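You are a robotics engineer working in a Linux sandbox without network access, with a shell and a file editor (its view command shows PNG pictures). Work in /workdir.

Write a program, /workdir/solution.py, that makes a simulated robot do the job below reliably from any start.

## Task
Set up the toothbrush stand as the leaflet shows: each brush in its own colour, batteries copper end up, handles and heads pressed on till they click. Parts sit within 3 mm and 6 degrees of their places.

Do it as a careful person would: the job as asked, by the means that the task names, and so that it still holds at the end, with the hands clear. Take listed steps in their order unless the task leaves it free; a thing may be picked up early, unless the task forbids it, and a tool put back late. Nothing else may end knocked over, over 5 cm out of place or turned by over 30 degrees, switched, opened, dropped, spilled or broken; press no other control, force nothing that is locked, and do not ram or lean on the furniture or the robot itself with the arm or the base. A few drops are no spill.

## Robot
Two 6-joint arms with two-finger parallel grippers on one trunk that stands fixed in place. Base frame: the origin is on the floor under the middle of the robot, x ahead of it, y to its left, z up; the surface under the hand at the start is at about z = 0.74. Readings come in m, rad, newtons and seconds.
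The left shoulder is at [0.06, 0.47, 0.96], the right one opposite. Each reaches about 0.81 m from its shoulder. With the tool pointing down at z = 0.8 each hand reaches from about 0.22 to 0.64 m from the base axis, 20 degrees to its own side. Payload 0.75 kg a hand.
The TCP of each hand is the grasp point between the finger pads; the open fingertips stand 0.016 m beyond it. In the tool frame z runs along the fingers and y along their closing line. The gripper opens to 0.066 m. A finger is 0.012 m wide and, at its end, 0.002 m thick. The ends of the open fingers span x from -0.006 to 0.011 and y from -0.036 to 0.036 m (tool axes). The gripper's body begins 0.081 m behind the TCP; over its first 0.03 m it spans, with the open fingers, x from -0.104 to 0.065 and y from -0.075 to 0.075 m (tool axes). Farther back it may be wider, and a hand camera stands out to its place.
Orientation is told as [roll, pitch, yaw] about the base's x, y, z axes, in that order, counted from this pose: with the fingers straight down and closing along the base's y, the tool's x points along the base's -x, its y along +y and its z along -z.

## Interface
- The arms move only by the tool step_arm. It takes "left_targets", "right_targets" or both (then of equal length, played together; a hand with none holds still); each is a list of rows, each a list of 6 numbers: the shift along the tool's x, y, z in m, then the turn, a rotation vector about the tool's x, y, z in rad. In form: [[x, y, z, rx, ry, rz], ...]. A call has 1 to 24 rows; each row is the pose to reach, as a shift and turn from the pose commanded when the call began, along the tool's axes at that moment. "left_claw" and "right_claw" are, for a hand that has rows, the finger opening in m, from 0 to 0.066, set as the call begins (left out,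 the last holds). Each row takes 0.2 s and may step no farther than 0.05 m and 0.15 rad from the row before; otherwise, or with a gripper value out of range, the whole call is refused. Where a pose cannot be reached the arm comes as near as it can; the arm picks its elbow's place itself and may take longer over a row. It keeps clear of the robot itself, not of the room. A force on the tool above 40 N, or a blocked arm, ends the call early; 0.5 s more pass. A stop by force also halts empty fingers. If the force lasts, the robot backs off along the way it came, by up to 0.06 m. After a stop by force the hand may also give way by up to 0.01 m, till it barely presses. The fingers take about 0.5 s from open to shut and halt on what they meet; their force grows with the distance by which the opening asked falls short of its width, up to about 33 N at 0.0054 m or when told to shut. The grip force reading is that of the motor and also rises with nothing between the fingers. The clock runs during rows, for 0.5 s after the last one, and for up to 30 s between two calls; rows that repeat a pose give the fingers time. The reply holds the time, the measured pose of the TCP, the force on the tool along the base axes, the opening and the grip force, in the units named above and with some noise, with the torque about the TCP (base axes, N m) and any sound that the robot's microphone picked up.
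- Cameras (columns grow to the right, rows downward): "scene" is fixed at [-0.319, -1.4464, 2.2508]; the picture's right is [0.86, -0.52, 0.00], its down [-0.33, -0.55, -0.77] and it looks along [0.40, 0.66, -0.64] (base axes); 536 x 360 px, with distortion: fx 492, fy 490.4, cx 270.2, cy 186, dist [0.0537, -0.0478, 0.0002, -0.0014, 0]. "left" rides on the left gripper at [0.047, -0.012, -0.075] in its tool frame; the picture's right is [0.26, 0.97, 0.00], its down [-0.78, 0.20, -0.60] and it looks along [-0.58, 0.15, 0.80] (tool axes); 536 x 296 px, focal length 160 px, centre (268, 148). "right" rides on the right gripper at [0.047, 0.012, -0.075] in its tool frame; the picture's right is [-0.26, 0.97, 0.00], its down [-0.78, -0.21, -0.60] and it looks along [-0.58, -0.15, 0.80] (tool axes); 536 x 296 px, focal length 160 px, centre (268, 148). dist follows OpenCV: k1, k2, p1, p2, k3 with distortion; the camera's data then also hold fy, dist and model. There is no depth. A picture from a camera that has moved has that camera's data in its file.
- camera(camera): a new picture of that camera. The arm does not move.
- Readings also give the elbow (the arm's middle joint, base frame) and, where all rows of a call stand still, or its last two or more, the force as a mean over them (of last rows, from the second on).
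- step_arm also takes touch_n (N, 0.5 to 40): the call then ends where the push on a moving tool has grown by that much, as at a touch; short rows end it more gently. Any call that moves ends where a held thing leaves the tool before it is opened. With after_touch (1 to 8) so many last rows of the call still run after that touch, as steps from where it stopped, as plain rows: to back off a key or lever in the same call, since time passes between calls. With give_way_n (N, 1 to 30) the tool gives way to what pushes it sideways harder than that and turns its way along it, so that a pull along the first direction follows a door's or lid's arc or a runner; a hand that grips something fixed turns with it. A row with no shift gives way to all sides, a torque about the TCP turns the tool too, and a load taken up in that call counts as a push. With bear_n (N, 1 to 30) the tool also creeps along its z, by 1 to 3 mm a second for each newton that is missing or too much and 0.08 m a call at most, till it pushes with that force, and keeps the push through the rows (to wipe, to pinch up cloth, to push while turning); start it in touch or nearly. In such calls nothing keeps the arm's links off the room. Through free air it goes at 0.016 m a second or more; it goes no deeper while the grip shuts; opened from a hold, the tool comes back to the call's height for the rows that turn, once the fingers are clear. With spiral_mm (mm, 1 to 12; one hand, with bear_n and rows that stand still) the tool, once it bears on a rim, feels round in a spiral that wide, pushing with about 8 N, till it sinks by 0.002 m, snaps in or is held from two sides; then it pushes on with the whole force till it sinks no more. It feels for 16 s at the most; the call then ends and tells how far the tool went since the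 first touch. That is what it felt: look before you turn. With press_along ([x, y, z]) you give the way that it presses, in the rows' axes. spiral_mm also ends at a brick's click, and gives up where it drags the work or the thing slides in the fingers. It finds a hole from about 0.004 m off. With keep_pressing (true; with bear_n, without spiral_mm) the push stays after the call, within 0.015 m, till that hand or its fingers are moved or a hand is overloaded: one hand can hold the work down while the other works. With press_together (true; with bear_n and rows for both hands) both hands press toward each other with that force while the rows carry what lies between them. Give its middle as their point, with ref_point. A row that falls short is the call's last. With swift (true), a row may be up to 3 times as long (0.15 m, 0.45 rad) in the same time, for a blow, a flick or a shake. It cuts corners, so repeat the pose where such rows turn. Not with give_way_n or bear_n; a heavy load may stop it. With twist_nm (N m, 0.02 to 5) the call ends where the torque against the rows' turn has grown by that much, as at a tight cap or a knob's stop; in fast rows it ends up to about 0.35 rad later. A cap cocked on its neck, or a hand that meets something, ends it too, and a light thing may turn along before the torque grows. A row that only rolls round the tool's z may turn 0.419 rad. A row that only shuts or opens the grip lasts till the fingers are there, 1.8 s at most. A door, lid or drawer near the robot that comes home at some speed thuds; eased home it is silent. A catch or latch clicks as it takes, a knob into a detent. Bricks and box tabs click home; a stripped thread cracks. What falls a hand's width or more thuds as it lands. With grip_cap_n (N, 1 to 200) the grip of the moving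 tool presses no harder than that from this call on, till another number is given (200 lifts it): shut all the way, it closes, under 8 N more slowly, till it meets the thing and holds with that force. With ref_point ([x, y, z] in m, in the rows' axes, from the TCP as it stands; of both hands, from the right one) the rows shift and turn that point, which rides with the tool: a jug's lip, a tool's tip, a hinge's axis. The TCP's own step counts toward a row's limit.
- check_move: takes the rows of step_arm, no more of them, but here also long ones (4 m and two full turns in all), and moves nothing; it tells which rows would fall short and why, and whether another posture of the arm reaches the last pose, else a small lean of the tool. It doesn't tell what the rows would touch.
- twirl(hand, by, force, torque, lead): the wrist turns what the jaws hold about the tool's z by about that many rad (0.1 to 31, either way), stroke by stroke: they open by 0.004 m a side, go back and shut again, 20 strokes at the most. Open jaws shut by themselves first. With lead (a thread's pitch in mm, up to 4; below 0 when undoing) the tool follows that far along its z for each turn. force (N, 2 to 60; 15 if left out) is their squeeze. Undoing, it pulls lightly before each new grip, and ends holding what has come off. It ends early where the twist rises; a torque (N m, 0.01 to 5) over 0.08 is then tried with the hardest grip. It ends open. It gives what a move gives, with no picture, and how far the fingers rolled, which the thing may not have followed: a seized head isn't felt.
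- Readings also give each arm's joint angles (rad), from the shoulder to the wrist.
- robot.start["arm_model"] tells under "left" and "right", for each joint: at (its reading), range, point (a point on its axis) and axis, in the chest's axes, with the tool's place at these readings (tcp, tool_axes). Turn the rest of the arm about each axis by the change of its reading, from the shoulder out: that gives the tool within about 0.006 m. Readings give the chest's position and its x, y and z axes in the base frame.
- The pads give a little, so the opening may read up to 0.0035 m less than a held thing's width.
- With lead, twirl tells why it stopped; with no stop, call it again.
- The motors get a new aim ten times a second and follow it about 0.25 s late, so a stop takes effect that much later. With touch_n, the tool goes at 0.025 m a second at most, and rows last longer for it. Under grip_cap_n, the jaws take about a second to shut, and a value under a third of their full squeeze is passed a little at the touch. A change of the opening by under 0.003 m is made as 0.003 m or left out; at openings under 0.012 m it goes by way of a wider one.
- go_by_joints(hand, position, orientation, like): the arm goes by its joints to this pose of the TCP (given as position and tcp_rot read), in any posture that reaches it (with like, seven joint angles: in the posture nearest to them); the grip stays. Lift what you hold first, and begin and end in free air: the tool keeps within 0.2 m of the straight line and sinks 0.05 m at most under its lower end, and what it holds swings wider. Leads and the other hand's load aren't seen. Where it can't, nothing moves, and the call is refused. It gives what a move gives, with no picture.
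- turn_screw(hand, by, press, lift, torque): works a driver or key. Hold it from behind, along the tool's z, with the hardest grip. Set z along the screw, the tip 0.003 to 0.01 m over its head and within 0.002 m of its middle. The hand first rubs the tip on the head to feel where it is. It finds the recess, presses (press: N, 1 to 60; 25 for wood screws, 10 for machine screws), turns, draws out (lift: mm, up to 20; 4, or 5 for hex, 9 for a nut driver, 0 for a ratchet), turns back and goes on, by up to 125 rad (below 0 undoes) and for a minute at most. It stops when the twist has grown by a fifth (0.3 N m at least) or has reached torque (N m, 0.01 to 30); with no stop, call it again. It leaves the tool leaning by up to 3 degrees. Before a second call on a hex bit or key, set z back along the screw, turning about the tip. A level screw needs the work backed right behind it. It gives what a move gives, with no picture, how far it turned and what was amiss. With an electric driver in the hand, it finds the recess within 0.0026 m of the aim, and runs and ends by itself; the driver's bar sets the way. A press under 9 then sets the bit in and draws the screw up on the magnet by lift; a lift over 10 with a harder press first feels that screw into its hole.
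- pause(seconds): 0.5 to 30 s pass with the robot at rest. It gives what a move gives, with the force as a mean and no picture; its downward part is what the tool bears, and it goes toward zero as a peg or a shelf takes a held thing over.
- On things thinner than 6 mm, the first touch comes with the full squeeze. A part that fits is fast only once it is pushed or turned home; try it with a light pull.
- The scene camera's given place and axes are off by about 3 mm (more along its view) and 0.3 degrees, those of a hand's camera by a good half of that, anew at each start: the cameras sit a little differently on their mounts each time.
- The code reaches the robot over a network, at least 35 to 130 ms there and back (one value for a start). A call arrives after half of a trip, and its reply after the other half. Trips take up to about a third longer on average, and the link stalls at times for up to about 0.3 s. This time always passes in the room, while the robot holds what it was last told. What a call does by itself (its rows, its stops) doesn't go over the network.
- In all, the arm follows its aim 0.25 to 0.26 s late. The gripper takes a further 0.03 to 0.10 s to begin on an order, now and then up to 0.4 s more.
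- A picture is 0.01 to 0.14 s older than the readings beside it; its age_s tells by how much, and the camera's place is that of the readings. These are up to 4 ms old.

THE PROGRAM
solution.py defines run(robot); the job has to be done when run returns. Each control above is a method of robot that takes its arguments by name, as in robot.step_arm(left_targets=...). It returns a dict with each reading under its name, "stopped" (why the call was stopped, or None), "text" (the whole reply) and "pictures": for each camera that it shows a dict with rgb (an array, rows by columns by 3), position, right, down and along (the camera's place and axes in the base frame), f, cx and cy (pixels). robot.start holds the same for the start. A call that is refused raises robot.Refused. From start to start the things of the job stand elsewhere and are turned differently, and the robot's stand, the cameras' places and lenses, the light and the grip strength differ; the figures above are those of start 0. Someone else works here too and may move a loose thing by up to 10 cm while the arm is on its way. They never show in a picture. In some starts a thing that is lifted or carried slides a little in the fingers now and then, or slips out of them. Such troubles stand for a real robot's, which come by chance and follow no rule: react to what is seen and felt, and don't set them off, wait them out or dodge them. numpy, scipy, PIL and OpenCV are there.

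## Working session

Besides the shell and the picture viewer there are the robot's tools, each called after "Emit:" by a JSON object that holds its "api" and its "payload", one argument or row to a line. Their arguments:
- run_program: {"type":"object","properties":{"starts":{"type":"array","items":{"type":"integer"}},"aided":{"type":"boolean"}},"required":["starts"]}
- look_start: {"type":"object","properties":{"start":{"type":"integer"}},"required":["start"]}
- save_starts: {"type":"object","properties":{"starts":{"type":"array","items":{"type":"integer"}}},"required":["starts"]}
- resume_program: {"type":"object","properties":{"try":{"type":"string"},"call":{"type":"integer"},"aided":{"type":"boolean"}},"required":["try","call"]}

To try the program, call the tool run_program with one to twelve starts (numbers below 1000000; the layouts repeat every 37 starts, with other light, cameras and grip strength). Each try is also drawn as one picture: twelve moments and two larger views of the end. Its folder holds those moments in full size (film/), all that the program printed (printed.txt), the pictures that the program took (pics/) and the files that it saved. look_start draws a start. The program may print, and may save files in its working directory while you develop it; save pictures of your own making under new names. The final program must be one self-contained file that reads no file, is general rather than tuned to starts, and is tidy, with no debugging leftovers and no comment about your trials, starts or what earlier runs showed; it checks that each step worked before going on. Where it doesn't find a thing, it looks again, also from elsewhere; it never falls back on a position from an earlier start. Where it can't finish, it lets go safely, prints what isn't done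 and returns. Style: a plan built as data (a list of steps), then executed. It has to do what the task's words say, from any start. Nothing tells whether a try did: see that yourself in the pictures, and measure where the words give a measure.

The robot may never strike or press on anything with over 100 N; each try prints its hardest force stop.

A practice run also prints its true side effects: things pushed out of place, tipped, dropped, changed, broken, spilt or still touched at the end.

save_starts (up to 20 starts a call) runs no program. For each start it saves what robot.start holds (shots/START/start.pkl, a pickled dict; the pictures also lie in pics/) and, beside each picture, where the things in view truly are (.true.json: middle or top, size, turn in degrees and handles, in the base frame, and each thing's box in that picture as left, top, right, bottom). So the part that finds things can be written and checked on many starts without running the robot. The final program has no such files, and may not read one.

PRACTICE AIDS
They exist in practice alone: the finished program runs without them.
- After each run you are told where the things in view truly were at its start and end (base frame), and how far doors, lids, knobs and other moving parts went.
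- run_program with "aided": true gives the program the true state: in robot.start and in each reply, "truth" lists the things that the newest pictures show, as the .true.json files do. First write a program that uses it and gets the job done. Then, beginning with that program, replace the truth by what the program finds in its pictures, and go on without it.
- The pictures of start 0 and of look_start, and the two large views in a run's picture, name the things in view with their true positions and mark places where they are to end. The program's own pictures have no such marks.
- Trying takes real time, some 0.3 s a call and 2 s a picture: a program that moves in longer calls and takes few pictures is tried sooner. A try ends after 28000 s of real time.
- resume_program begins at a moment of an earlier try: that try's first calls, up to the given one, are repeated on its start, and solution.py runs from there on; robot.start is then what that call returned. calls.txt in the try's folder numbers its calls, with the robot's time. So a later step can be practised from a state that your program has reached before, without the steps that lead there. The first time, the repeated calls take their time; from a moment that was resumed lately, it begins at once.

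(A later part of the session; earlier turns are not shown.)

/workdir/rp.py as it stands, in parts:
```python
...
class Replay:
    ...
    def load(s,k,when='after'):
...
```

```bash
cd /workdir && cat src/e_see.py src/f_find.py src/g_plan.py
```

```text
# ---------------------------------------------------------------- seeing

# hue, half width of the hue and least saturation
HUES = {"blue": (210, 25, 0.35), "pink": (338, 22, 0.24), "green": (125, 32, 0.22), "yellow": (52, 13, 0.35),
        "orange": (24, 13, 0.55), "purple": (268, 30, 0.2), "teal": (168, 20, 0.22), "copper": (34, 12, 0.45)}
WOOD = (38, 0.66)  # the table's hue and its greatest saturation
CHROMA = np.eye(3) - 0.98 / 3
FINGER = np.array([(x, y, z) for z, xs, ys in ((16, (-2, 9.5), (0, 2)), (-68, (-18, 35), (0, 24)))
                   for x in xs for y in ys]) * MM


def sample(image, uv):
    uv = uv.astype("f4")
    return cv2.remap(image, uv[..., 0], uv[..., 1], cv2.INTER_LINEAR, borderMode=cv2.BORDER_REPLICATE)


class View:
    """A picture from a hand camera."""

    def __init__(self, arm, picture):
        self.arm, self.picture, self.f = arm, picture, picture["f"]
        self.centre = np.array([picture["cx"], picture["cy"]]) - 0.5
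        self.size = np.array(picture["rgb"].shape[1::-1])
        self.balance()
        self.aim()
        p, R = arm.pose()
        self.fingers = np.zeros(self.size[::-1], np.uint8)
        for side in (1, -1):
            self.fill(self.fingers, p + (FINGER + [0, arm.gap / 2, 0]) * [1, side, 1] @ R.T, 1)

    def balance(self):
        self.rgb = (self.picture["rgb"] / 255 * self.arm.gain).astype("f4")
        self.hsv, self.maps = cv2.cvtColor(self.rgb, cv2.COLOR_RGB2HSV), {}

    def aim(self):
        self.p, self.R = self.arm.camera.pose()

    def project(self, points):
        d = (points - self.p) @ self.R
        return d[..., :2] / np.maximum(d[..., 2:], 1e-3) * self.f + self.centre

    def rays(self, uv):
        return np.c_[(uv - self.centre) / self.f, np.ones(len(uv))] @ self.R.T

    def inside(self, uv, border=3):
        return ((uv > border) & (uv < self.size - 1 - border)).all(-1)

    def fill(self, image, points, value):
        corners = (np.clip(self.project(points), -2e3, 2e3) * 16).astype("i4")
        cv2.fillConvexPoly(image, cv2.convexHull(corners), value, shift=4)

    def like(self, colour):
        """For each pixel, how much it is of that colour or look."""
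        if colour not in self.maps:
            hue, saturation, value = self.hsv.transpose(2, 0, 1)
            if colour in ("grey", "white"):
                like = ramp(0.3 - saturation, 0.1)
            elif colour == "speckle":
                rough = cv2.blur(abs(value - cv2.blur(value, (7, 7))), (7, 7)) / (cv2.blur(value, (7, 7)) + 0.1)
                like = self.like("grey") * ramp(rough - 0.04, 0.02) * ramp(value - 0.2, 0.1)
            elif colour == "edge":
                shade = np.log(self.rgb + 0.05)
                like = np.sqrt(np.hypot(cv2.Sobel(shade, -1, 1, 0), cv2.Sobel(shade, -1, 0, 1)).max(2))
            elif colour == "pale":
                like = self.rgb.min(2)
            elif colour == "black":
                like = ramp(0.25 - value, 0.08)
            else:
                middle, width, least = HUES[colour]
                like = ramp(width - abs((hue - middle + 180) % 360 - 180), 4) * ramp(saturation * value - 0.06, 0.03)
                like *= ramp(saturation - least, 0.35 if colour == "copper" else 0.1)
                if colour in ("yellow", "orange"):
                    like *= ramp(abs(hue - WOOD[0]) / 4 + (saturation - WOOD[1]) / 0.2 - 1, 0.6)
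            self.maps[colour] = like.astype("f4")
        return self.maps[colour]

    def paint(self, bodies):
        """The pieces in view from far to near, and a picture of their numbers."""
        layers = [(0, None, Lathe("black", [(0, 0), (0, 1)]), None, None)]  # the fingers
        for body in bodies:
            p, R = body.pose()
            for piece in body.pieces:
                offset = p + R @ piece.middle - self.p
                if piece.colour == "grey":
                    layers.append((9, body, piece, p, R))
                elif offset @ self.R[:, 2] > 0.03 and self.inside(self.project(offset + self.p), -80):
                    between = body.parent is self.arm and piece.hulls[..., 1].max() < self.arm.gap / 2 + 4 * MM
                    layers.append((norm(offset) - between, body, piece, p, R))
        layers = [layer[1:] for layer in sorted(layers, key=lambda layer: -layer[0])]
        numbers = np.full(self.size[::-1], -1, np.int16)
        for k, (body, piece, p, R) in enumerate(layers):
            if body is None:
                numbers[self.fingers > 0] = k
                continue
            for hull in p + piece.hulls @ R.T:
                if ((hull - self.p) @ self.R[:, 2]).max() > 0.01:
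                    self.fill(numbers, hull, k)
        return layers, numbers, np.array([piece.colour for _, piece, _, _ in layers] + [""])

    def outlines(self, bodies):
        """The visible outline of each piece: points on its body, their pixels and their normals there."""
        layers, numbers, colours = self.paint(bodies)
        for k, (body, piece, p, R) in enumerate(layers):
            if body is None or piece.colour == "plain":
                continue
            step = (4 if piece.colour == "grey" else 1.5) * norm(p + R @ piece.middle - self.p) / self.f
            points, normals = piece.outline((self.p - p) @ R, step)
            uv, normals = self.project(p + points @ R.T), unit((normals @ R.T @ self.R)[:, :2])
            keep = self.inside(uv, 4) & (points[:, 2] > (5.1 * MM if piece.colour == "grey" else body.sunk))
            points, uv, normals = points[keep], uv[keep], normals[keep]
            outer, inner = (numbers[tuple(np.rint(uv + t * normals).astype(int).T[::-1])] for t in (2.5, -1))
            keep = (outer < k) & (colours[outer] != piece.colour) & ((inner <= k) | (colours[inner] == piece.colour))
            if keep.sum() > 2:
                yield body, piece, points[keep], uv[keep], normals[keep]

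    def cover(self, body, bodies):
        """How much of a body's place in the picture has the body's colours."""
        layers, numbers, colours = self.paint(bodies)
        likes = [self.like(colours[k])[numbers == k] for k, layer in enumerate(layers)
                 if layer[0] is body and colours[k] != "plain"]
        return float(np.concatenate(likes + [np.zeros(10)]).mean())

    def edges(self, colour, uv, normals, reach):
        """How far out along each normal the colour ends, and whether it does so clearly."""
        t, rows = np.arange(-reach - 4, reach + 4.01, 0.5), np.arange(len(uv))
        across = uv[:, None] + t[:, None] * normals[:, None]
        total, j = np.cumsum(sample(self.like(colour), across), 1), np.arange(8, len(t) - 8)
        drop = (total[:, j - 1] - total[:, j - 6] - total[:, j + 5] + total[:, j]) / 5
        k = j[np.argmax(drop - 0.15 * abs(t[j]) / reach, 1)]
        clear = drop[rows, k - 8] > 0.3
        if reach > 3:
            return t[k], clear
        rgb = sample(self.rgb, across)
        change = (rgb[rows, k - 4] - rgb[rows, k + 4]) @ (np.eye(3) if colour == "black" else CHROMA)
        slope = cv2.GaussianBlur(-np.gradient(np.einsum("ntc,nc->nt", rgb, unit(change)), axis=1), (5, 1), 1.0)
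        k = k - 3 + np.argmax(slope[rows[:, None], k[:, None] + np.arange(-3, 4)], 1)
        a, b, c = (slope[rows, k + i] for i in (-1, 0, 1))
        finer = 0.5 * (a - c) / np.minimum(a - 2 * b + c, -1e-9)
        return t[k] + 0.5 * finer, clear & (abs(finer) <= 0.6) & (b > 0.008)

    def marks(self, bodies, ignore, reach):
        """For each body and piece: outline points, where the picture has them, normals, and which are clear."""
        marks = {}
        for body, piece, points, uv, normals in self.outlines(bodies):
            if body not in ignore:
                out, clear = self.edges(piece.colour, uv, normals, reach)
                marks.setdefault(body, []).append((piece, points, uv + out[:, None] * normals, normals, clear))
        return marks

    def fit(self, bodies, ignore=(), guide=None):
        """Update the belief so that the bodies' outlines lie on the picture's edges; rate each body.

        A guide, made of rough marks, brings the outlines near first.
        """
        belief = self.arm.belief
        self.aim()
        prior, moved = np.linalg.inv(belief.cov), np.zeros(len(belief.cov))
        for reach in (200, 7, 7, 4, 2, 2) if guide else (7, 4, 2, 2):
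            marks = guide if reach == 200 else self.marks(bodies, ignore, reach)
            camera = self.arm.camera.twist()
            twists = {body: body.twist() - camera for body in marks}
            for scale in (0.6 * reach, 0.35 * reach):
                H, g = prior.copy(), -prior @ moved
                for body, twist in twists.items():
                    h, b = self.evidence(body, marks[body], scale)
                    H += twist.T @ h @ twist
                    g += twist.T @ b
                step = np.linalg.solve(H, g)
                belief.shift(step)
                moved += step
                self.aim()
        belief.cov = np.linalg.inv(H)
        belief.cov = (belief.cov + belief.cov.T) / 2
        for body in bodies:
            if body not in marks and body not in ignore:
                body.match, body.shown = 0.0, 0

    def evidence(self, body, marks, scale):
        """What a body's edges tell about its twist relative to the camera."""
        (p, R), H, g, hits = body.pose(), np.zeros((6, 6)), np.zeros(6), []
        for piece, points, uv, normals, clear in marks:
            points = p + points @ R.T
            d = (points - self.p) @ self.R
            miss = ((uv - self.project(points)) * normals).sum(1)
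            G = np.c_[normals, -(normals * d[:, :2]).sum(1) / d[:, 2]] * self.f / d[:, 2:] @ self.R.T
            # Two more unknowns: the piece looks swollen, and its glossy flanks fade into the background.
            pixel = d[:, 2].mean() / self.f
            flank = (1 - (unit(self.project(points + R[:, 2] * MM) - self.project(points)) * normals).sum(1) ** 2) ** 4
            J = np.c_[G, np.cross(points, G), np.ones(len(G)), flank]
            weight = clear / (1 + (miss / scale) ** 2) ** 2 * 2.0 / (1 + len(G) / 60)
            h, b = J.T @ (J * weight[:, None]), J.T @ (weight * miss)
            k = h[:6, 6:] @ np.linalg.inv(h[6:, 6:] + np.diag([0.25 ** -2, (0.5 * MM / pixel) ** -2]))
            H += h[:6, :6] - k @ h[6:, :6]
            g += b[:6] - k @ b[6:]
            hits += zip(clear / (1 + (miss / (1.2 + 0.6 * MM / pixel * flank)) ** 4), 1.4 - flank)
        hits, weights = np.transpose(hits)
        body.match, body.shown = hits @ weights / weights.sum(), len(hits)
        return H, g


# ---------------------------------------------------------------- finding

GRID = np.stack(np.meshgrid(np.linspace(0.17, 0.9, 244), np.linspace(-0.62, 0.7, 440), 0), -1).reshape(-1, 3)


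def seen_share(view, image, points):
    """An image's value at points of the room, and which of them the view shows."""
    uv = view.project(points).reshape(len(points), -1, 2)
    shown = view.inside(uv, 0) & (sample(view.fingers, uv) == 0)
    return sample(image, uv) * shown, shown


def search_stand(view):
    """The stand's likeliest pose in one view, as (score, place, axes)."""
    soft = {c: cv2.GaussianBlur(cv2.morphologyEx(view.like(c), cv2.MORPH_CLOSE, np.ones((13, 13))), (0, 0), 3)
            for c in RINGS}
    rings = {c: np.array([*at, 26]) * MM for c, at in RINGS.items()}
    slab = np.array([(x, y, 17) for x in (-60, 5, 55) for y in (-125, -65, 0, 65, 125)]) * MM
    best = (0, None, None)
    for anchor in "pink", "green":
        spots = GRID + UP * (TABLE + 26 * MM)
        values = seen_share(view, soft[anchor], spots.reshape(-1, 440, 3))[0].ravel()
        spots = spots[np.argsort(-values)[:1500]]
        for yaw in np.arange(-75, 76, 3) * DEG:
            for scale in 0.88, 1, 1.12:
                axes = spin(yaw) * [scale, scale, 1]
                origin = (spots - axes @ rings[anchor])[:, None]
                colours = sum(seen_share(view, soft[c], origin + axes @ rings[c])[0][:, 0] for c in RINGS) / 4
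                speckle, shown = seen_share(view, view.like("speckle"), origin + slab @ axes.T)
                score = colours * speckle.sum(1) / (shown.sum(1) + 2)
                if score.max() > best[0]:
                    best = (score.max(), origin[score.argmax(), 0], spin(yaw))
    return best


def stand_guide(view, stand, p, R):
    """Rough marks that lead the stand's outline to a pose found in this view."""
    points = np.repeat([piece.middle for piece in stand.pieces[1:]], 2, axis=0)
    normals = np.tile(np.eye(2), (4, 1))
    return {stand: [(stand.pieces[0], points, view.project(p + points @ R.T), normals, np.ones(8, bool))]}


def likeness(view, maps, body, feet, axes):
    """How well a view fits the body with its foot and axis so, and how much of it would show."""
    sight = feet + axes * body.height / 2 - view.p
    margin = 2.5 * np.linalg.norm(sight, axis=1, keepdims=True) / view.f + 1 * MM
    sight = unit(sight)
    side = unit(np.cross(axes, sight))
    along, steep = np.cross(sight, side), abs((axes * sight).sum(1, keepdims=True))
    score, count, whole = 0, 0, 0
    pieces = [piece for piece in body.pieces if piece.colour not in ("plain", "white")]
    for k, piece in enumerate(pieces):
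        low, high = piece.hulls[..., 2].min(), piece.hulls[..., 2].max()
        levels = np.linspace(low + 2 * MM, high - 2 * MM, 2 + int((high - low) / 0.012))
        radii = piece.radius(levels)
        inner = [feet + axes * z + side * r * u for z, r in zip(levels, radii) for u in (-0.55, 0, 0.55)]
        outer = [feet + axes * z + side * (r + margin) * u for z, r in zip(levels, radii) for u in (-1, 1)]
        ends = [(feet + axes * z + along * u * (r * steep + margin), feet + axes * z + along * u * (r * steep - margin))
                for z, r, u in ((low, radii[0], -1), (high, radii[-1], 1))]
        ends = ends[:1] * (k == 0) + ends[1:] * (k == len(pieces) - 1)
        inner, outer = inner + [end[1] for end in ends] * 2, outer + [end[0] for end in ends] * 2
        (a, shown), (b, clear) = (seen_share(view, maps[piece.colour], np.stack(x, 1)) for x in (inner, outer))
        score = score + (a.sum(1) - b.sum(1) * shown.sum(1) / np.maximum(clear.sum(1), 1) * 1.2)
        count, whole = count + shown.sum(1), whole + len(inner)
    return score / whole, count / whole


def search_part(views, part, others, lying=False):
    """A part's likeliest pose in some views, apart from the other things, as (score, foot, axis)."""
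    main = max(part.pieces, key=lambda piece: np.ptp(piece.hulls[..., 2]) * (piece.colour in HUES))
    middles = GRID + UP * (TABLE + TRAY + (part.radius - 4 * MM if lying else main.middle[2]))
    maps, votes = [], 0
    for view in views:
        _, numbers, colours = view.paint(others)
        maps.append({piece.colour: view.like(piece.colour)
                     * (1 - cv2.dilate((colours[numbers] == piece.colour).astype("f4"), np.ones((3, 3))))
                     for piece in part.pieces if piece.colour != "plain"})
        votes = votes + seen_share(view, maps[-1][main.colour], middles.reshape(-1, 440, 3))[0].ravel()
    middles = middles[np.argsort(-votes)[:min(2500, np.count_nonzero(votes > 0.3) + 1)]]
    best = (0, None, None)
    for axis in [spin(a)[:, 0] for a in np.arange(0, 360, 10) * DEG] if lying else [UP]:
        feet, axes = middles - axis * main.middle[2], np.tile(axis, (len(middles), 1))
        scores, shown = np.sum([likeness(v, m, part, feet, axes) for v, m in zip(views, maps)], 0)
        scores = scores / (np.maximum(shown, 1) + 0.3)
        if scores.max() > best[0]:
            best = (scores.max(), feet[scores.argmax()], axis)
    return best


def correlation(values, pattern):
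    return unit(values - values.mean(1, keepdims=True)) @ unit(pattern - pattern.mean())


def search_front(view, part):
    """The turn about its axis that brings a part's front to where a view has it, as (score, turn)."""
    (p, R), (points, normals, patterns), best = part.pose(), front_of(part.kind), (0, 0)
    depths = (-1.5, 0, 1.5) if normals is None else (0,)
    shifts = np.array([[(x, 0, z)] for x in depths for z in np.arange(-2.5, 3, 0.5)]) * MM @ R.T
    for angle in np.arange(-75, 76) * DEG:
        axes, shown = R @ spin(angle), np.ones(len(points), bool)
        if normals is not None:
            shown = (unit(((view.p - p) @ axes - points) * FLAT) * normals).sum(1) > 0.68
        if shown.mean() > 0.35:
            uv = view.project(p + points[shown] @ axes.T + shifts)
            scores = np.mean([correlation(rankdata(sample(view.like(cue), uv), axis=1), pattern[shown])
                              for cue, pattern in patterns.items()], 0)
            best = max(best, (scores.max() - 0.1 * abs(angle), angle))
    return best


class Imprint:
    """How a held part looked. It rides with the camera, so any change there is a slip in the fingers."""

    def __init__(self, view, part):
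        layers, numbers, _ = view.paint([part])
        own = np.isin(numbers, [k for k, layer in enumerate(layers) if layer[0] is part]).astype("u1")
        uv = np.argwhere(cv2.dilate(own, np.ones((5, 5))))[:, ::-1]
        uv, (foot, axes) = uv[::len(uv) // 2500 + 1], part.pose()
        eye, rays = (view.p - foot) @ axes, view.rays(uv) @ axes
        a, b = (rays[:, :2] ** 2).sum(1), -rays[:, :2] @ eye[:2]
        to_wall = (b - np.sqrt(np.maximum(b * b - a * (eye[:2] @ eye[:2] - part.radius ** 2), 0))) / a
        points = eye + rays * np.maximum(to_wall, (part.height - eye[2]) / rays[:, 2])[:, None]
        free = points[:, 2] > part.sunk
        self.points, self.values = points[free], sample(view.like("edge"), uv[None, free])[0]
        self.p, self.R, self.slipped = part.p, part.R, np.zeros(2)

    def follow(self, view, part):
        """Slide the part along its axis and swing it between the pads till it is as a new view has it."""
        (p, R), relief, slides, best = view.arm.pose(), view.like("edge"), np.arange(-8, 20, 0.5), (-np.inf,)
        for swing in range(-30, 31):
            T = R @ turn([0, swing * DEG, 0])
            feet = p + R @ PAD + (self.p - PAD - np.outer(slides * MM, self.R[:, 2])) @ T.T
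            values = sample(relief, view.project(feet[:, None] + self.points @ (T @ self.R).T))
            scores = correlation(values, self.values)
            scores -= 0.1 * (np.tanh(abs(slides) / 4) + np.tanh(abs(swing) / 4))
            k = scores.argmax()
            best = max(best, (scores[k], (slides[k], swing), feet[k], T @ self.R), key=lambda story: story[0])
        NOTE("slip", best[0], *best[1])  #D
        if norm(best[1] - self.slipped) > 0.9:
            self.slipped = np.array(best[1])
            slide, swing = 0.4 + 0.15 * abs(self.slipped)
            part.put(*best[2:], spread([0.5, 0.2, slide], [0.3, swing, 0.3]), view.arm, PAD)
        part.loosen(0.3)


# ---------------------------------------------------------------- room to move

PLATFORM = np.array([0.185, 0.81])  # the front and the top of the plate that the arms stand on


def box_points(xs, ys, zs):
    spans = [np.linspace(a, b, int((b - a) / 14) + 2) for a, b in (xs, ys, zs)]
    return np.stack(np.meshgrid(*spans), -1).reshape(-1, 3) * MM


BLADE = np.array([FINGER[i] + (FINGER[i + 4] - FINGER[i]) * t for i in range(4) for t in np.linspace(0, 1, 12)])
PALM = np.vstack([box_points((-35, 35), (-78, 78), (-94, -81)), box_points((45, 68), (-28, 28), (-105, -72)),
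                  box_points((-115, -40), (-22, 22), (-113, -100)), box_points((-40, 40), (-40, 40), (-230, -217)),
                  box_points((-40, 40), (-40, 40), (-160, -147))])


def hand_points(gap, load=None):
    """Points on the hand, and on what it holds, in tool axes."""
    blade = BLADE + [0, gap / 2, 0]
    points = [PALM, blade, blade * [1, -1, 1]]
    if load:
        a, z = np.meshgrid(np.arange(8) * np.pi / 4, np.linspace(0, load.height, 6))
        points.append(load.p + np.c_[load.radius * np.cos(a.ravel()), load.radius * np.sin(a.ravel()), z.ravel()] @ load.R.T)
    return np.vstack(points)


def clearance(points, bodies):
    """The least distance from points to the robot's platform or to any of the bodies."""
    least = (points[:, ::2] - PLATFORM).max(1).min()
    for body in bodies:
        p, R = body.pose()
        local = (points - p) @ R
        if body.kind == "stand":
            gaps = (abs(local) - np.array([68, 135, 31]) * MM).max(1)
        else:
            radius = {"tube": 21 * MM, "head": 11 * MM}.get(body.kind, body.radius)
            gaps = np.maximum(np.hypot(local[:, 0], local[:, 1]) - radius, abs(local[:, 2] - body.height / 2) - body.height / 2)
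        least = min(least, gaps.min())
    return least


def awkwardness(arm, p, R, points=None, bodies=()):
    """A cost for a pose: stretched arm, straight or rolled wrist, little room. Infinite if it can't be had."""
    stretch = norm(p - 0.2 * R[:, 2] - arm.shoulder)
    room = 0.02 if points is None or stretch > 0.59 else clearance(p + points @ R.T, bodies)
    q = arm.joints_for(p, R) if stretch < 0.59 and room > 2 * MM else None
    if q is None or q[4] < 0.2:
        return np.inf
    excess = [(stretch - 0.53) / 0.025, (0.75 - q[4]) / 0.2, (abs(q[3]) - 0.9) / 0.4, (abs(q[5]) - 2.2) / 0.3,
              (0.02 - room) / 0.006]
    return float(np.sum(np.maximum(excess, 0) ** 2) + 0.1 * q[3] ** 2 + 0.1 * q[5] ** 2)


def holding(point, heading, lean):
    """The TCP pose that has the pads at a point."""
    R = tool_axes(heading, lean)
    return point - R @ PAD, R


def column(arm, q, height):
    """The joint path straight up from a posture to a height, as far as the arm reaches."""
    (p, R, _), path = arm.true(q), [q]
    for z in np.linspace(p[2], height, max(0, int((height - p[2] + 0.018) / 0.022)) + 1)[1:]:
        q = arm.joints_for(p * FLAT + UP * z, R, q)
        if q is None:
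            break
        path.append(q)
    return path


def route(arm, p, R, bodies):
    """A joint path up, across and down to a pose: as low as leaves room, so that little can fall far."""
    p0, goal = arm.pose()[0], arm.joints_for(p, R)
    if goal is None:
        raise Trouble("a pose is out of the %s arm's reach" % arm.side)
    points = hand_points(OPEN if arm.held is None else arm.gap, arm.held)
    best = (-np.inf, None)
    for height in np.arange(min(p0[2], p[2]), 1.12, 0.015):
        up, down = column(arm, arm.q, height), column(arm, goal, height)[::-1]
        n = int(max(abs(down[0] - up[-1]) / [0.06, 0.06, 0.06, 0.13, 0.13, 0.13])) + 2
        across = up[-1] + np.outer((1 - np.cos(np.linspace(0, np.pi, n + 3)[1:])) / 2, down[0] - up[-1])
        rooms = []
        for q in np.linspace(up[-1], down[0], 2 * n):
            p1, R1, _ = arm.true(q)
            world = p1 + points @ R1.T
            wanted = min(0.025, 0.008 + 0.3 * min(norm((p1 - p0) * FLAT), norm((p1 - p) * FLAT)))
            rooms.append(min(clearance(world, bodies), world[:, 2].min() - TABLE - TRAY) - wanted)
        if min(rooms) > best[0] + MM:
            best = (min(rooms), up[1:] + list(across) + down[1:])
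        if best[0] >= -MM:
            break
    if best[0] < -0.012:
        raise Trouble("the %s arm finds no clear way" % arm.side)
    return best[1]


def slid(p, yaw, ring, end):
    """The stand's place and turn after a ring, free to turn in the fingers, is led to a point."""
    point = p + spin(yaw) @ ring
    step = (end - point) / 20
    for _ in range(20):
        lever = spin(yaw) @ ring * FLAT
        yaw += np.cross(lever, step)[2] / (0.095 ** 2 + lever @ lever)
    return end - spin(yaw) @ ring, yaw
```

```bash
cd /workdir && cat dev.py build.sh n.sh; ls; ls tries 2>/dev/null | tail -30
```

```text
import pickle, traceback, time
LOG = dict(calls=[], snaps=[], notes=[], pics=0)
def NOTE(*a):
    f = lambda x: np.round(x, 3 if np.abs(x).max() < 2 and np.ndim(x) == 0 or np.abs(x).max() < 1 else 1).tolist() if isinstance(x, (np.ndarray, float, list)) and len(np.ravel(x)) else x
    LOG["notes"].append("%d " % len(LOG["calls"]) + " ".join(str(f(x)) for x in a))
def _state(job):
    al = [job.stand] + job.parts + [a.camera for a in job.arms.values()]
    par = lambda b: None if b.parent is None else b.parent.side if isinstance(b.parent, Arm) else al.index(b.parent)
    return dict(sunk={i: getattr(b, "sunk", -1) for i, b in enumerate(al)}, bodies=[(b.p, b.R, par(b), b.known, b.match, b.shown) for b in al], arms={s: (a.q, a.errors, a.gap, a.gain) for s, a in job.arms.items()})
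def SNAP(job, view):
    LOG["snaps"].append(dict(call=len(LOG["calls"]), pic=view.picture["n"], side=view.arm.side, before=_state(job), cov=job.belief.cov.astype("f4") if KEEP_COV else None))
def SEEN(job, view):
    LOG["snaps"][-1]["after"] = _state(job)
    bad = ["%s %.2f/%d" % (b.name, b.match, b.shown) for b in job.known() if b.shown > 20 and b.match < 0.45]
    if bad: NOTE("   snap", len(LOG["snaps"]) - 1, "poor:", "; ".join(bad))
KEEP_COV = True
class Spy:
    def __init__(s, robot): s.r = robot; s.start = robot.start; s.Refused = robot.Refused
    def __getattr__(s, name):
        def call(**k):
            r = getattr(s.r, name)(**k)
            if name == "camera":
                LOG["pics"] += 1; r["pictures"][k["camera"]]["n"] = LOG["pics"]
            LOG["calls"].append((name, {a: b for a, b in k.items() if "targets" not in a}, {a: b for a, b in r.items() if a not in ("pictures", "text")}))
            if r.get("stopped"): NOTE("STOP", r["stopped"])
            t = r.get("text", "")
            if "heard" in r: NOTE("HEARD", r["heard"])
            for w in ("short by",):
                if w in t: NOTE("TEXT", t[max(0, t.find(w) - 60):t.find(w) + 80].replace("\n", " ")); break
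            return r
        return call
_send = Arm.send
def _logged_send(self, commands, claw=None, **o):
    q0 = self.q; c0 = self.command; t = _send(self, commands, claw, **o)
    LOG.setdefault("sends", []).append((len(LOG["calls"]), self.side, q0, c0, self.command, self.q, self.friction.copy(), self.reply[self.side + "_contact_force"], self.reply[self.side + "_torque"], commands[max(-len(commands), -3)]))
    return t
Arm.send = _logged_send
import io, os, glob, types
class _P(pickle.Pickler):
    def persistent_id(s, o):
        if isinstance(o, Spy): return "robot"
        if isinstance(o, type) and globals().get(o.__name__) is o and o.__module__ == Body.__module__: return o.__name__
class _U(pickle.Unpickler):
    def persistent_load(s, n): return s.robot if n == "robot" else globals()[n]
def CHECKPOINT(job, *step):
    NOTE("==", *step); f = io.BytesIO(); _P(f).dump(job); LOG.setdefault("points", {})[len(LOG["calls"])] = (step, f.getvalue())
    if step == STOP_AT: raise Stop()
    LOG["step"] = step
RESUMED = None
class Stop(Exception): pass
_run = run
def run(robot):
    global RESUMED, PLAN
    t = time.time(); spy = Spy(robot); LOG["start"] = dict(robot.start)
    if RESUME:
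        old = pickle.load(open(sorted(glob.glob("/workdir/runs/%s*" % RESUME[0]))[-1] + "/log.pkl", "rb"))
        step, blob = old["points"][RESUME[1]]; u = _U(io.BytesIO(blob)); u.robot = spy; RESUMED = u.load()
        for b in [RESUMED.stand] + RESUMED.parts: b.pieces = pieces_of(b.kind, b.colour); b.__dict__.setdefault("sunk", 0.011 if b.kind in ("battery", "tube") or b.parent else -1)
        PLAN = PLAN[PLAN.index(step):]; spy.start = LOG["start"] = old["start"]; LOG["calls"] = [("old", {}, {})] * RESUME[1]
        if ONLY: PLAN = ONLY
    try:
        _run(spy)
    except Stop:
        pass
    except Exception:
        NOTE(traceback.format_exc()[-900:]); print(traceback.format_exc()[-200:])
    if "truth" in LOG["start"]:
        LOG["end"] = robot.camera(camera="scene")["truth"]; LOG["pics"] += 1
    NOTE("real", time.time() - t, "cpu", time.process_time())
    pickle.dump(LOG, open("log.pkl", "wb")); open("notes.txt", "w").write("\n".join(LOG["notes"]) + "\n")
_cp = CHECKPOINT
def CHECKPOINT(job, *step):
    _cp(job, *step)
    if step == ("park", "left") and "truth" in LOG["start"]:
        arm = job.arms["left"]; s = job.stand
        job.travel(arm, s.p + s.R @ np.array([-0.038, -0.015, 0.245]), tool_axes(s.yaw() - np.pi / 2, 25 * DEG), OPEN); arm.picture()
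#!/bin/bash
# ./build.sh final | ./build.sh [RESUME] [STOP_AT] [ONLY]
cd /workdir
if [ "$1" = final ]; then cat src/*.py | grep -v '  #D$' > solution.py; else cat src/*.py dev.py > solution.py; echo "RESUME, STOP_AT, ONLY = ${1:-None}, ${2:-None}, ${3:-None}" >> solution.py; fi
python3 -c "import ast;ast.parse(open('solution.py').read())" && wc -l solution.py
#!/bin/bash
# n.sh RUN from to [grep -v pattern]
d=$(ls -d /workdir/runs/${1/./}* | tail -1); awk -v a=${2:-0} -v b=${3:-99999} '($1>=a && $1<=b) || $1 !~ /^[0-9]+$/' $d/notes.txt | cut -c1-150 | grep -Ev "${4:-zzzz}"
b1.py
build.sh
c1.py
c2.py
dev.py
e1.py
ed.py
h1.py
j.py
k1.py
k2.py
kin0.py
m1.py
mont.py
n.sh
old
p1.py
p2.py
pics
rp.py
rq.py
runs
s1.py
s2.py
shots
solution.py
src
start0
t1.py
t2.py
t3.py
t4.py
topview.py
tr.py
u1.py
u10.py
u11.py
u2.py
u3.py
u4.py
u5.py
u6.py
u7.py
u8.py
u9.py
up.py
v
x_run.py
y1.py
y2.py
y3.py
y4.py
y5.py
y6.py
y7.py
y8.py
y9.py
```

```bash
cd /workdir && ./n.sh 025_start64 215 460 'snap [0-9]|held|slip |over|expect' | head -190; grep -l "left the tool" runs/*/notes.txt | wc -l; ls runs | wc -l; grep -H "left the tool" runs/*/notes.txt | cut -c1-70
```

```text
224 down [0.4, 0.0, 5.0] [0.0, 0.0, 0.0]
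226 push 3 [0.107, 0.127, -0.399] [3.2, -5.2, 0.9] 
230 placed pink cup [-38.5, 32.6, 15.4] 0.87
230 == fit cup blue
230 grip blue cup [0.5, -15.0, 0.0, 10.0]
233 TROUBLE the blue cup is not where it was
239 located blue cup 0.87 [0.702, 0.357, 0.748] (np.float64(0.682251819250201), array([0.72789095, 0.36022779, 0.7565    ]), array([-1.0000000e+00,  1
239 grip blue cup [4.1, -15.0, 15.0, 25.0]
245 approach miss [0.277, -0.554, -0.652]
246 gap 0.023 26.6
257 down [1.5, 1.1, 6.7] [0.0, 0.0, 0.0]
259 push 3 [1.6, 1.2, -0.7] [2.6, -2.1, 6.2] 
263 placed blue cup [-38.3, 97.7, 15.5] 0.964
263 == fit battery yellow
263 grip battery [0.2, 30.0, -45.0, 15.0]
269 approach miss [-0.8, -0.4, -3.3]
271 approach miss [1.8, 0.7, 0.9]
272 gap 0.013 26.2
283 down [2.4, -6.1, 38.1] [0.0, 0.0, 0.0]
286 down [2.2, -5.4, 38.5] [-0.0, 0.0, 0.0]
289 down [1.7, -5.9, 38.3] [0.0, -0.0, 0.0]
297 down [1.2, -0.5, 31.7] [0.426, 0.556, 0.0]
299 push 1 [0.9, 0.1, 13.5] [7.8, -20.7, -3.3] 
303 placed battery [-38.2, -97.5, 18.6] 0.937
303 == fit battery green
303 grip battery [0.1, 30.0, -60.0, 10.0]
310 approach miss [-0.2, -0.8, -3.5]
312 approach miss [1.9, 0.5, 0.6]
313 gap 0.013 25.7
324 down [3.1, -1.5, 37.9] [0.0, 0.0, 0.0]
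327 down [3.1, -2.0, 37.9] [-0.0, 0.0, 0.0]
330 down [1.7, -2.3, 38.0] [0.0, -0.0, 0.0]
350 down [2.4, -2.8, 38.8] [1.0, -0.7, 0.0]
359 down [0.2, -3.7, 32.4] [-0.7, -1.4, 0.0]
361 push 1 [1.1, -4.0, 14.4] [-4.1, 11.7, 1.4] 
365 placed battery [-37.9, -32.4, 18.6] 0.951
365 == fit battery pink
365 grip battery [0.2, -60.0, -60.0, 10.0]
372 approach miss [-1.2, -1.0, -1.3]
373 gap 0.013 26.5
384 down [-0.9, -1.1, 30.7] [0.0, 0.0, 0.0]
386 push 1 [-1.0, -0.6, 12.6] [7.5, -11.7, -5.8] 
390 placed battery [-37.8, 32.3, 18.5] 0.999
390 == fit battery blue
390 grip battery [0.3, 60.0, -15.0, 10.0]
397 approach miss [0.4, -0.1, -2.7]
399 approach miss [0.249, 0.043, -0.447]
400 gap 0.013 26.0
411 down [0.0, 0.6, 31.3] [0.0, 0.0, 0.0]
413 push 1 [-0.0, 0.6, 13.4] [1.8, -3.0, 5.2] 
417 placed battery [-37.9, 97.6, 18.6] 0.996
417 == drag right
417 drag left [4.0, -52.4] 23.5
423 approach miss [0.4, 0.3, -1.6]
425 dragged 0.032 [7.5, 3.4, 0.6]
428 stand score 0.84
428 drag left [14.3, 11.3] 16.0
436 approach miss [-0.6, 1.3, -2.5]
438 dragged 0.031 [-2.3, 2.3, 0.4]
441 stand score 0.62
441 drag left [-8.9, -1.9] 7.1
448 approach miss [-1.0, 1.1, -1.9]
450 dragged 0.032 [2.6, 0.7, 1.1]
453 stand score 0.84
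453 drag left [0.7, 2.4] 3.2
453 == fit handle blue
454 grip blue handle [3.3, 15.0, 15.0, 15.0]
460 approach miss [0.1, 1.0, 0.0]
5
86
runs/022_start23/notes.txt:50 STOP stopped in row 18 (left hand): the 
runs/023_start36/notes.txt:49 STOP stopped in row 18 (left hand): the 
runs/024_start61/notes.txt:43 STOP stopped in row 18 (left hand): the 
runs/024_start65/notes.txt:414 STOP stopped in row 4 (right hand): the
runs/025_start69/notes.txt:40 STOP stopped in row 19 (left hand): the 
```

```bash
cd /workdir && ./n.sh 025_start64 263 366 'zzz' | head -120; ./n.sh 024_start65 400 425; ./n.sh 025_start69 30 55; ls runs/025_start64; cat rq.py
```

```text
263 expect blue cup 0.964 0.977
263 placed blue cup [-38.3, 97.7, 15.5] 0.964
263 == fit battery yellow
263 grip battery [0.2, 30.0, -45.0, 15.0]
265 expect battery 0.941 0.735
265 over [-8.1, 2.5, 21.3]
267 expect battery 0.965 0.757
267 over [0.4, -0.8, 3.6]
269 approach miss [-0.8, -0.4, -3.3]
271 approach miss [1.8, 0.7, 0.9]
272 gap 0.013 26.2
275 slip 0.9239068 0.0 0
275 held [14.1, -0.5, 48.5] 15.0 0.756
278 slip 0.73048985 0.0 0
278 held [14.4, -0.5, 48.5] 15.4 0.659
282 slip 0.67495775 0.0 0
282 held [14.3, -0.5, 48.5] 15.3 0.473
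282 hover [0.5, -1.4, 43.6] 0.473
283 down [2.4, -6.1, 38.1] [0.0, 0.0, 0.0]
285 slip 0.68994504 0.0 0
285 held [14.3, -0.6, 48.2] 15.1 0.574
285 hover [1.9, -6.9, 42.2] 0.574
286 down [2.2, -5.4, 38.5] [-0.0, 0.0, 0.0]
288 slip 0.71058697 0.0 0
288 held [14.5, -0.6, 47.9] 15.3 0.607
288 hover [2.8, -6.2, 44.0] 0.607
289 down [1.7, -5.9, 38.3] [0.0, -0.0, 0.0]
292 slip 0.79313606 0.0 0
292 held [14.6, -0.5, 47.8] 15.2 0.728
296 slip 0.6533096 0.0 0
296 held [14.6, -0.5, 47.9] 15.2 0.492
296 hover [0.8, -0.1, 44.1] 0.492
297 down [1.2, -0.5, 31.7] [0.426, 0.556, 0.0]
299 push 1 [0.9, 0.1, 13.5] [7.8, -20.7, -3.3] 
303 expect battery 0.937 0.757
303 placed battery [-38.2, -97.5, 18.6] 0.937
303 == fit battery green
303 grip battery [0.1, 30.0, -60.0, 10.0]
306 expect battery 0.947 0.673
306 over [-8.1, 1.6, 27.6]
308 expect battery 0.924 0.731
308 over [-0.2, 0.2, 3.3]
310 approach miss [-0.2, -0.8, -3.5]
312 approach miss [1.9, 0.5, 0.6]
313 gap 0.013 25.7
316 slip 0.91428953 0.0 0
316 held [8.6, -0.1, 50.7] 8.6 0.831
319 slip 0.64742726 0.0 0
319 held [9.4, -0.2, 50.6] 9.8 0.518
323 slip 0.6787046 0.0 0
323    snap 118 poor: battery 0.45/148
323 held [9.3, -0.1, 50.6] 9.9 0.449
323 hover [1.4, 0.6, 44.7] 0.449
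324 down [3.1, -1.5, 37.9] [0.0, 0.0, 0.0]
326 slip 0.6142029 -0.5 0
326    snap 119 poor: battery 0.39/148
326 held [10.0, 0.3, 50.1] 10.4 0.389
326 hover [4.1, 1.3, 44.5] 0.389
327 down [3.1, -2.0, 37.9] [-0.0, 0.0, 0.0]
329 slip 0.57993233 -1.0 1
329    snap 120 poor: battery 0.45/146
329 held [9.7, 0.5, 49.5] 10.2 0.448
329 hover [4.4, -1.1, 45.8] 0.448
330 down [1.7, -2.3, 38.0] [0.0, -0.0, 0.0]
333 slip 0.4681793 -2.0 0
333 held [8.6, 0.4, 48.6] 8.9 0.477
337 slip 0.4912879 -2.0 4
337 held [11.9, 0.1, 48.2] 13.5 0.522
339 slip 0.48253244 -2.0 0
339 held [8.6, 0.3, 48.6] 8.9 0.526
343 slip 0.5174574 -2.0 4
343 held [11.9, 0.1, 48.1] 13.5 0.517
345 slip 0.4715281 -2.0 0
345 held [8.5, 0.3, 48.6] 8.8 0.507
349 slip 0.48718637 -2.0 2
349 held [10.1, 0.3, 48.3] 11.1 0.502
349 hover [0.6, 1.6, 44.6] 0.502
350 down [2.4, -2.8, 38.8] [1.0, -0.7, 0.0]
352 slip 0.45349115 -2.5 4
352 held [11.7, 0.2, 47.7] 13.4 0.559
354 slip 0.45217437 -2.5 4
354 held [11.9, 0.3, 47.8] 13.8 0.545
358 slip 0.4599095 -2.5 4
358 held [12.1, 0.4, 47.9] 14.1 0.489
358 hover [0.3, 2.2, 43.0] 0.489
359 down [0.2, -3.7, 32.4] [-0.7, -1.4, 0.0]
361 push 1 [1.1, -4.0, 14.4] [-4.1, 11.7, 1.4] 
365 expect battery 0.951 0.593
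365 placed battery [-37.9, -32.4, 18.6] 0.951
365 == fit battery pink
365 grip battery [0.2, -60.0, -60.0, 10.0]
402 stand score 0.82
402    snap 128 poor: timer 0.40/81; green cup 0.06/31; yellow cup 0.01/28
404 stand score 0.79
404 drag left [8.8, 7.7] 7.7
404 stroke 1.587 right [-38.0, -97.5, 31.0] 15.0 5.0 expect 18.9
407 expect stand 0.915 0.913
410 approach miss [3.7, 1.4, 1.4]
412    snap 132 poor: beaker 0.45/120
412 approach miss [-1.5, 1.8, -2.9]
414 STOP stopped in row 4 (right hand): the held thing left the tool; the commanded pose is now the measured one
414 dragged 0.0 [6.2, 2.5, 1.6]
417 stand score 0.61
417 drag left [3.4, 3.6] 5.8
417 == fit handle blue
417 grip blue handle [4.1, 15.0, 15.0, 15.0]
419 expect blue handle 0.895 0.863
421 approach miss [-0.3, 1.3, -0.2]
423 approach miss [0.0, 1.2, -0.0]
424 gap 0.024 24.2
  File "solution.py", line 1541, in run
    _run(spy)
    ~~~~^^^^^
  File "solution.py", line 1464, in run
    CHECKPOINT(job, name, *details)  #D
    ~~~~~~~~~~^^^^^^^^^^^^^^^^^^^^^
  File "solution.py", line 1555, in CHECKPOINT
    job.travel(arm, s.p + s.R @ np.array([-0.038, -0.03, 0.26]), tool_axes(s.yaw() - np.pi / 2, 0), OPEN); arm.picture()
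    ~~~~~~~~~~^^^^^^^^^^^^^^^^^^^^^^^^^^^^^^^^^^^^^^^^^^^^^^^^^^^^^^^^^^^^^^^^^^^^^^^^^^^^^^^^^^^^^^^^^^^
  File "solution.py", line 1074, in travel
    arm.follow(route(arm, p, R, self.known(arm.held)), None if arm.held else claw)
               ~~~~~^^^^^^^^^^^^^^^^^^^^^^^^^^^^^^^^^
  File "solution.py", line 897, in route
    raise Trouble("a pose is out of the %s arm's reach" % arm.side)
<run_path>.Trouble: a pose is out of the left arm's reach

30 found beaker 0.79 [0.708, 0.499, 0.748] False
30 found timer 0.86 [0.747, 0.396, 0.748] False
30 found blue cup 0.87 [0.636, 0.384, 0.748] False
30 found pink cup 0.87 [0.594, 0.502, 0.748] False
30 found green cup 0.87 [0.66, 0.327, 0.748] False
30 found yellow cup 0.84 [0.618, 0.447, 0.748] False
30 found battery 0.66 [0.549, 0.354, 0.748] False
30 found battery 0.59 [0.573, 0.297, 0.748] False
30 found battery 0.58 [0.527, 0.414, 0.748] False
30 found battery 0.53 [0.503, 0.471, 0.748] False
32 == drag left
32 drag left [-260.1, -26.6] 16.6
32 stroke 2.3 left [-38.0, 32.5, 31.0] 0.0 25.0 expect 12.3
34 expect stand 0.915 0.925
34 over [-6.8, 9.0, 13.3]
36 expect stand 0.892 0.925
36 over [-1.0, 1.0, 4.0]
38 approach miss [-0.4, -0.1, -1.8]
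40 STOP stopped in row 19 (left hand): the held thing left the tool; the commanded pose is now the measured one
40 dragged 0.0 [-6.6, 1.1, -6.8]
43 stand score 0.86
43 drag left [-156.7, -23.7] 6.8
43 stroke 0.026 left [-38.0, 32.5, 31.0] -45.0 5.0 expect 19.5
45 expect stand 0.924 0.92
45 over [-8.3, 3.8, 29.2]
47 expect stand 0.951 0.917
47 over [1.2, 0.9, 3.9]
49 approach miss [-0.6, 0.3, -1.5]
51 dragged 0.032 [5.1, 5.3, -1.9]
54 stand score 0.5
54 drag left [-32.5, -10.4] -5.6
54 stroke 0.017 left [-38.0, -32.5, 31.0] -60.0 5.0 expect 3.3
calls.txt
film
film.png
log.pkl
notes.txt
pics
printed.txt
solution.py
"rq.py BATCH mode s:k ... refit and draw"
from rp import *
ims=[];Rs={}
for a in sys.argv[3:]:
    s,k=a.split(':'); R=Rs.setdefault(s,None) or Replay('%s_start%s'%(sys.argv[1],s)); Rs[s]=R
    if k[0]=='c': k=[i for i,sn in enumerate(R.L['snaps']) if sn['call']<=int(k[1:])][-1]
    v=R.load(int(k),'before' if 'F' in sys.argv[2] else 'after')
    if 'F' in sys.argv[2]: v.fit(R.job.known())
    im=draw(v,R.job.known(),*{'w':(1.25,None),'m':(2,(100,70,436,296)),'z':(4,(188,130,348,296))}[sys.argv[2][0]]); cv2.putText(im,'%s c%d'%(a,R.L['snaps'][int(k)]['call']),(3,14),0,.5,(0,255,255)); ims.append(im)
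mont(ims,3 if len(ims)>4 or len(ims)==3 else 2)
```

```bash
cd /workdir && cat > z1.py <<'E'
import pickle,sys,numpy as np
np.set_printoptions(precision=1,suppress=True,linewidth=200)
L=pickle.load(open('runs/%s/log.pkl'%sys.argv[1],'rb'))
for c,side,q0,c0,cmd,q,fr,F,T,_ in L['sends']:
    if int(sys.argv[2])<=c<=int(sys.argv[3]):
        print(c,side[0],'dq',(q-q0)*1e3,'dcmd',(cmd-c0)*1e3,'band',(cmd-q-fr[:,0])/fr[:,1],'F',F)
        last=q,fr
print(last[0],last[1].T*1e3)
E
python3 z1.py 025_start64 279 300; python3 z1.py 025_start64 321 331; python3 rq.py 025 m 64:c282 64:c285 64:c288 64:c296 64:c323 64:c329
```

```text
279 l dq [ 10.7 -29.6  83.1   6.7 -71.5  10.2] dcmd [ 10.3 -73.7  80.8  14.4 -67.2  11.3] band [ 1.2 -1.   0.7  2.7 -0.   1.6] F [8.0, -20.7, -2.9]
280 l dq [  0.7  16.2   0.9   1.9 -10.7   3.3] dcmd [  0.3  55.3   7.9   0.2 -17.8   4.1] band [ 0.9  0.8  1.7  0.9 -2.6  1.5] F [-2.5, 6.5, 3.7]
281 l dq [ -0.7  12.5 -14.2   2.4   5.3  -2.2] dcmd [ -2.3   8.  -11.8  -4.7  -0.4  -0.1] band [ 0.3  0.7  1.7 -2.7 -3.6  2. ] F [-4.9, 13.6, 1.5]
283 l dq [  0.3  16.3  -8.7  -3.7 -18.9   2.6] dcmd [ -1.   27.8 -13.4   2.1  -2.8  -0.8] band [-0.1  1.3  1.   0.4  2.   0.6] F [-0.6, -1.6, 5.8]
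284 l dq [ -0.5  -1.4 -11.1   5.2  12.4  -1.7] dcmd [  0.3 -61.2  -8.7   1.9   3.3  -6. ] band [ 0.2 -1.4  1.3 -1.2 -0.7 -0.8] F [2.2, -4.1, -5.9]
286 l dq [-1.1 11.2 -9.9  0.1 11.9 -1.9] dcmd [ -0.8  68.2 -10.4  -1.8  15.1   4.5] band [ 0.5  1.3  1.2 -1.7  0.7  1.1] F [-3.9, 8.7, 3.8]
287 l dq [ 1.5 -5.2 -9.2 -3.4 10.   3.6] dcmd [ -1.1 -61.5  -9.9   4.6   7.3  -7.3] band [-0.6 -1.2  1.1  2.3 -0.1 -2.5] F [0.2, 0.0, -7.1]
289 l dq [ -0.8  15.4 -10.8   7.1   7.2  -4.3] dcmd [ 0.5 68.9 -7.8 -2.6  9.9  5.4] band [ 0.3  1.3  1.3 -2.7  1.   1.4] F [-3.0, 4.0, 4.3]
290 l dq [ -0.1 -12.2  -6.4  -2.2  13.3  -0.4] dcmd [ -0.8 -61.1 -10.8   6.5   6.5  -8.5] band [ 0.  -0.9  0.8  1.6 -1.1 -1.2] F [0.1, 2.0, -7.9]
291 l dq [ -4.  -23.6 -43.9   4.5  45.  -16.4] dcmd [ -8.  -28.2 -43.3  -0.1  48.5 -14.5] band [-1.6 -1.1  0.8 -0.7  0.6 -0.5] F [-0.4, 0.7, -7.3]
293 l dq [  8.6 -25.2 101.  -16.7 -78.6  26.2] dcmd [ 10.4 -20.  106.3  -8.  -70.3  22. ] band [-0.2 -0.8  0.7  3.   2.9 -1.5] F [7.7, -20.8, -3.0]
294 l dq [ -5.7   8.7   6.    3.8 -12.6  -4.1] dcmd [ -7.3  57.1   8.6   5.4 -14.5  -6.2] band [ 0.1  1.2  1.2  2.3  0.8 -1.2] F [1.6, -3.4, 3.8]
295 l dq [-1.8 13.5 -1.  13.6  0.6 -6.5] dcmd [ 1.1 10.1 -8.9  4.3 -1.3  2.9] band [ 0.8  1.   0.1 -3.  -0.4  1.9] F [-4.9, 11.7, 1.3]
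297 l dq [ -2.5  24.6  -3.1   4.7 -14.6  -2.3] dcmd [ -2.6  23.8  -0.3   4.7 -13.5  -1.1] band [ 1.1  1.   0.4 -3.6 -0.3  2.2] F [-4.2, 11.7, 1.1]
298 l dq [ -0.1  27.    8.5  -1.  -36.    3.5] dcmd [ -0.2  26.5  19.6   1.7 -42.6   1.9] band [ 1.1  1.   1.8 -2.2 -2.5  1.7] F [0.7, -2.7, 3.0]
299 l dq [ 0.1 -0.9  7.7 -1.8 -4.1  1.7] dcmd [ -0.  -42.    1.7   0.4   1.   -0. ] band [ 1.  -0.9  1.  -1.1 -0.8  1.2] F [7.8, -20.7, -3.3]
300 l dq [ 0.2 -0.6  0.7 -0.8  2.4  0.5] dcmd [-2.4 19.5 -8.2  2.1  2.4 -3.5] band [-0.1  0.  -0.1  0.4 -0.8 -0.2] F [-2.8, 7.5, -5.1]
[ 1.2  0.8  1.2 -0.1  0.9  0.4] [[ -3.  -17.3  -4.2  13.1  -2.1  -5.2]
 [  2.3  22.6   7.9   1.9   2.9   3.1]]
321 l dq [ -0.4   9.3  11.2   7.  -26.4  10.2] dcmd [  0.2  58.3   4.    8.9 -16.7   9.4] band [ 1.2  1.2 -0.2  6.7  3.3 -0.6] F [1.2, -3.2, 4.8]
322 l dq [-1.3  6.2  0.5 11.  -7.  -6.3] dcmd [ -2.6   5.2  -2.4   5.3 -12.   -8. ] band [ 0.6  1.1 -0.1  1.9 -0.2 -0.5] F [-1.5, 0.7, 3.2]
324 l dq [ -1.3  15.2  -0.7  -0.5 -19.3  -0.8] dcmd [ -2.3  26.9   0.8   5.1 -17.7  -4.5] band [ 0.5  1.6  0.1  4.1 -0.5 -1. ] F [-3.2, 5.8, 9.8]
325 l dq [ -0.1 -13.2  -0.6  -7.6  13.6   0.7] dcmd [ -1.3 -69.6  -0.7  -6.7  11.8  -0. ] band [ 0.  -0.9  0.1  4.5 -1.1 -1.3] F [2.9, -7.4, -6.2]
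327 l dq [ -2.2  14.    0.6  17.1 -20.5  -9.3] dcmd [ -0.9  70.9   0.   16.1 -16.1  -6.8] band [ 1.   1.6 -0.1  2.2  0.9 -0. ] F [-2.2, 3.3, 9.1]
328 l dq [ -1.5 -13.8  -1.6   0.8  11.2  -3. ] dcmd [ -2.2 -70.3   0.6  -2.7   8.1  -0.1] band [ 0.7 -0.9  0.2  0.6 -0.3  1. ] F [5.6, -11.1, -5.5]
330 l dq [ -0.3  15.9   0.1  15.5 -10.3  -9.2] dcmd [ -3.2  72.4  -0.6  20.   -9.5 -16.1] band [ 0.1  1.6 -0.   1.9  0.2 -0.6] F [-5.8, 10.2, 9.1]
331 l dq [-4.1 -9.8 -0.7 -3.4  9.9 -4.6] dcmd [ -0.3 -70.    0.1  -2.6   9.7   1.4] band [ 1.8 -1.1  0.1  2.2  0.2  1.4] F [5.4, -10.3, -4.2]
[1.1 0.6 1.5 0.  0.9 0. ] [[ -3.8 -12.4  -1.    7.2  -5.4  -6.7]
 [  2.3  22.5   8.    2.2   2.7   3. ]]
```

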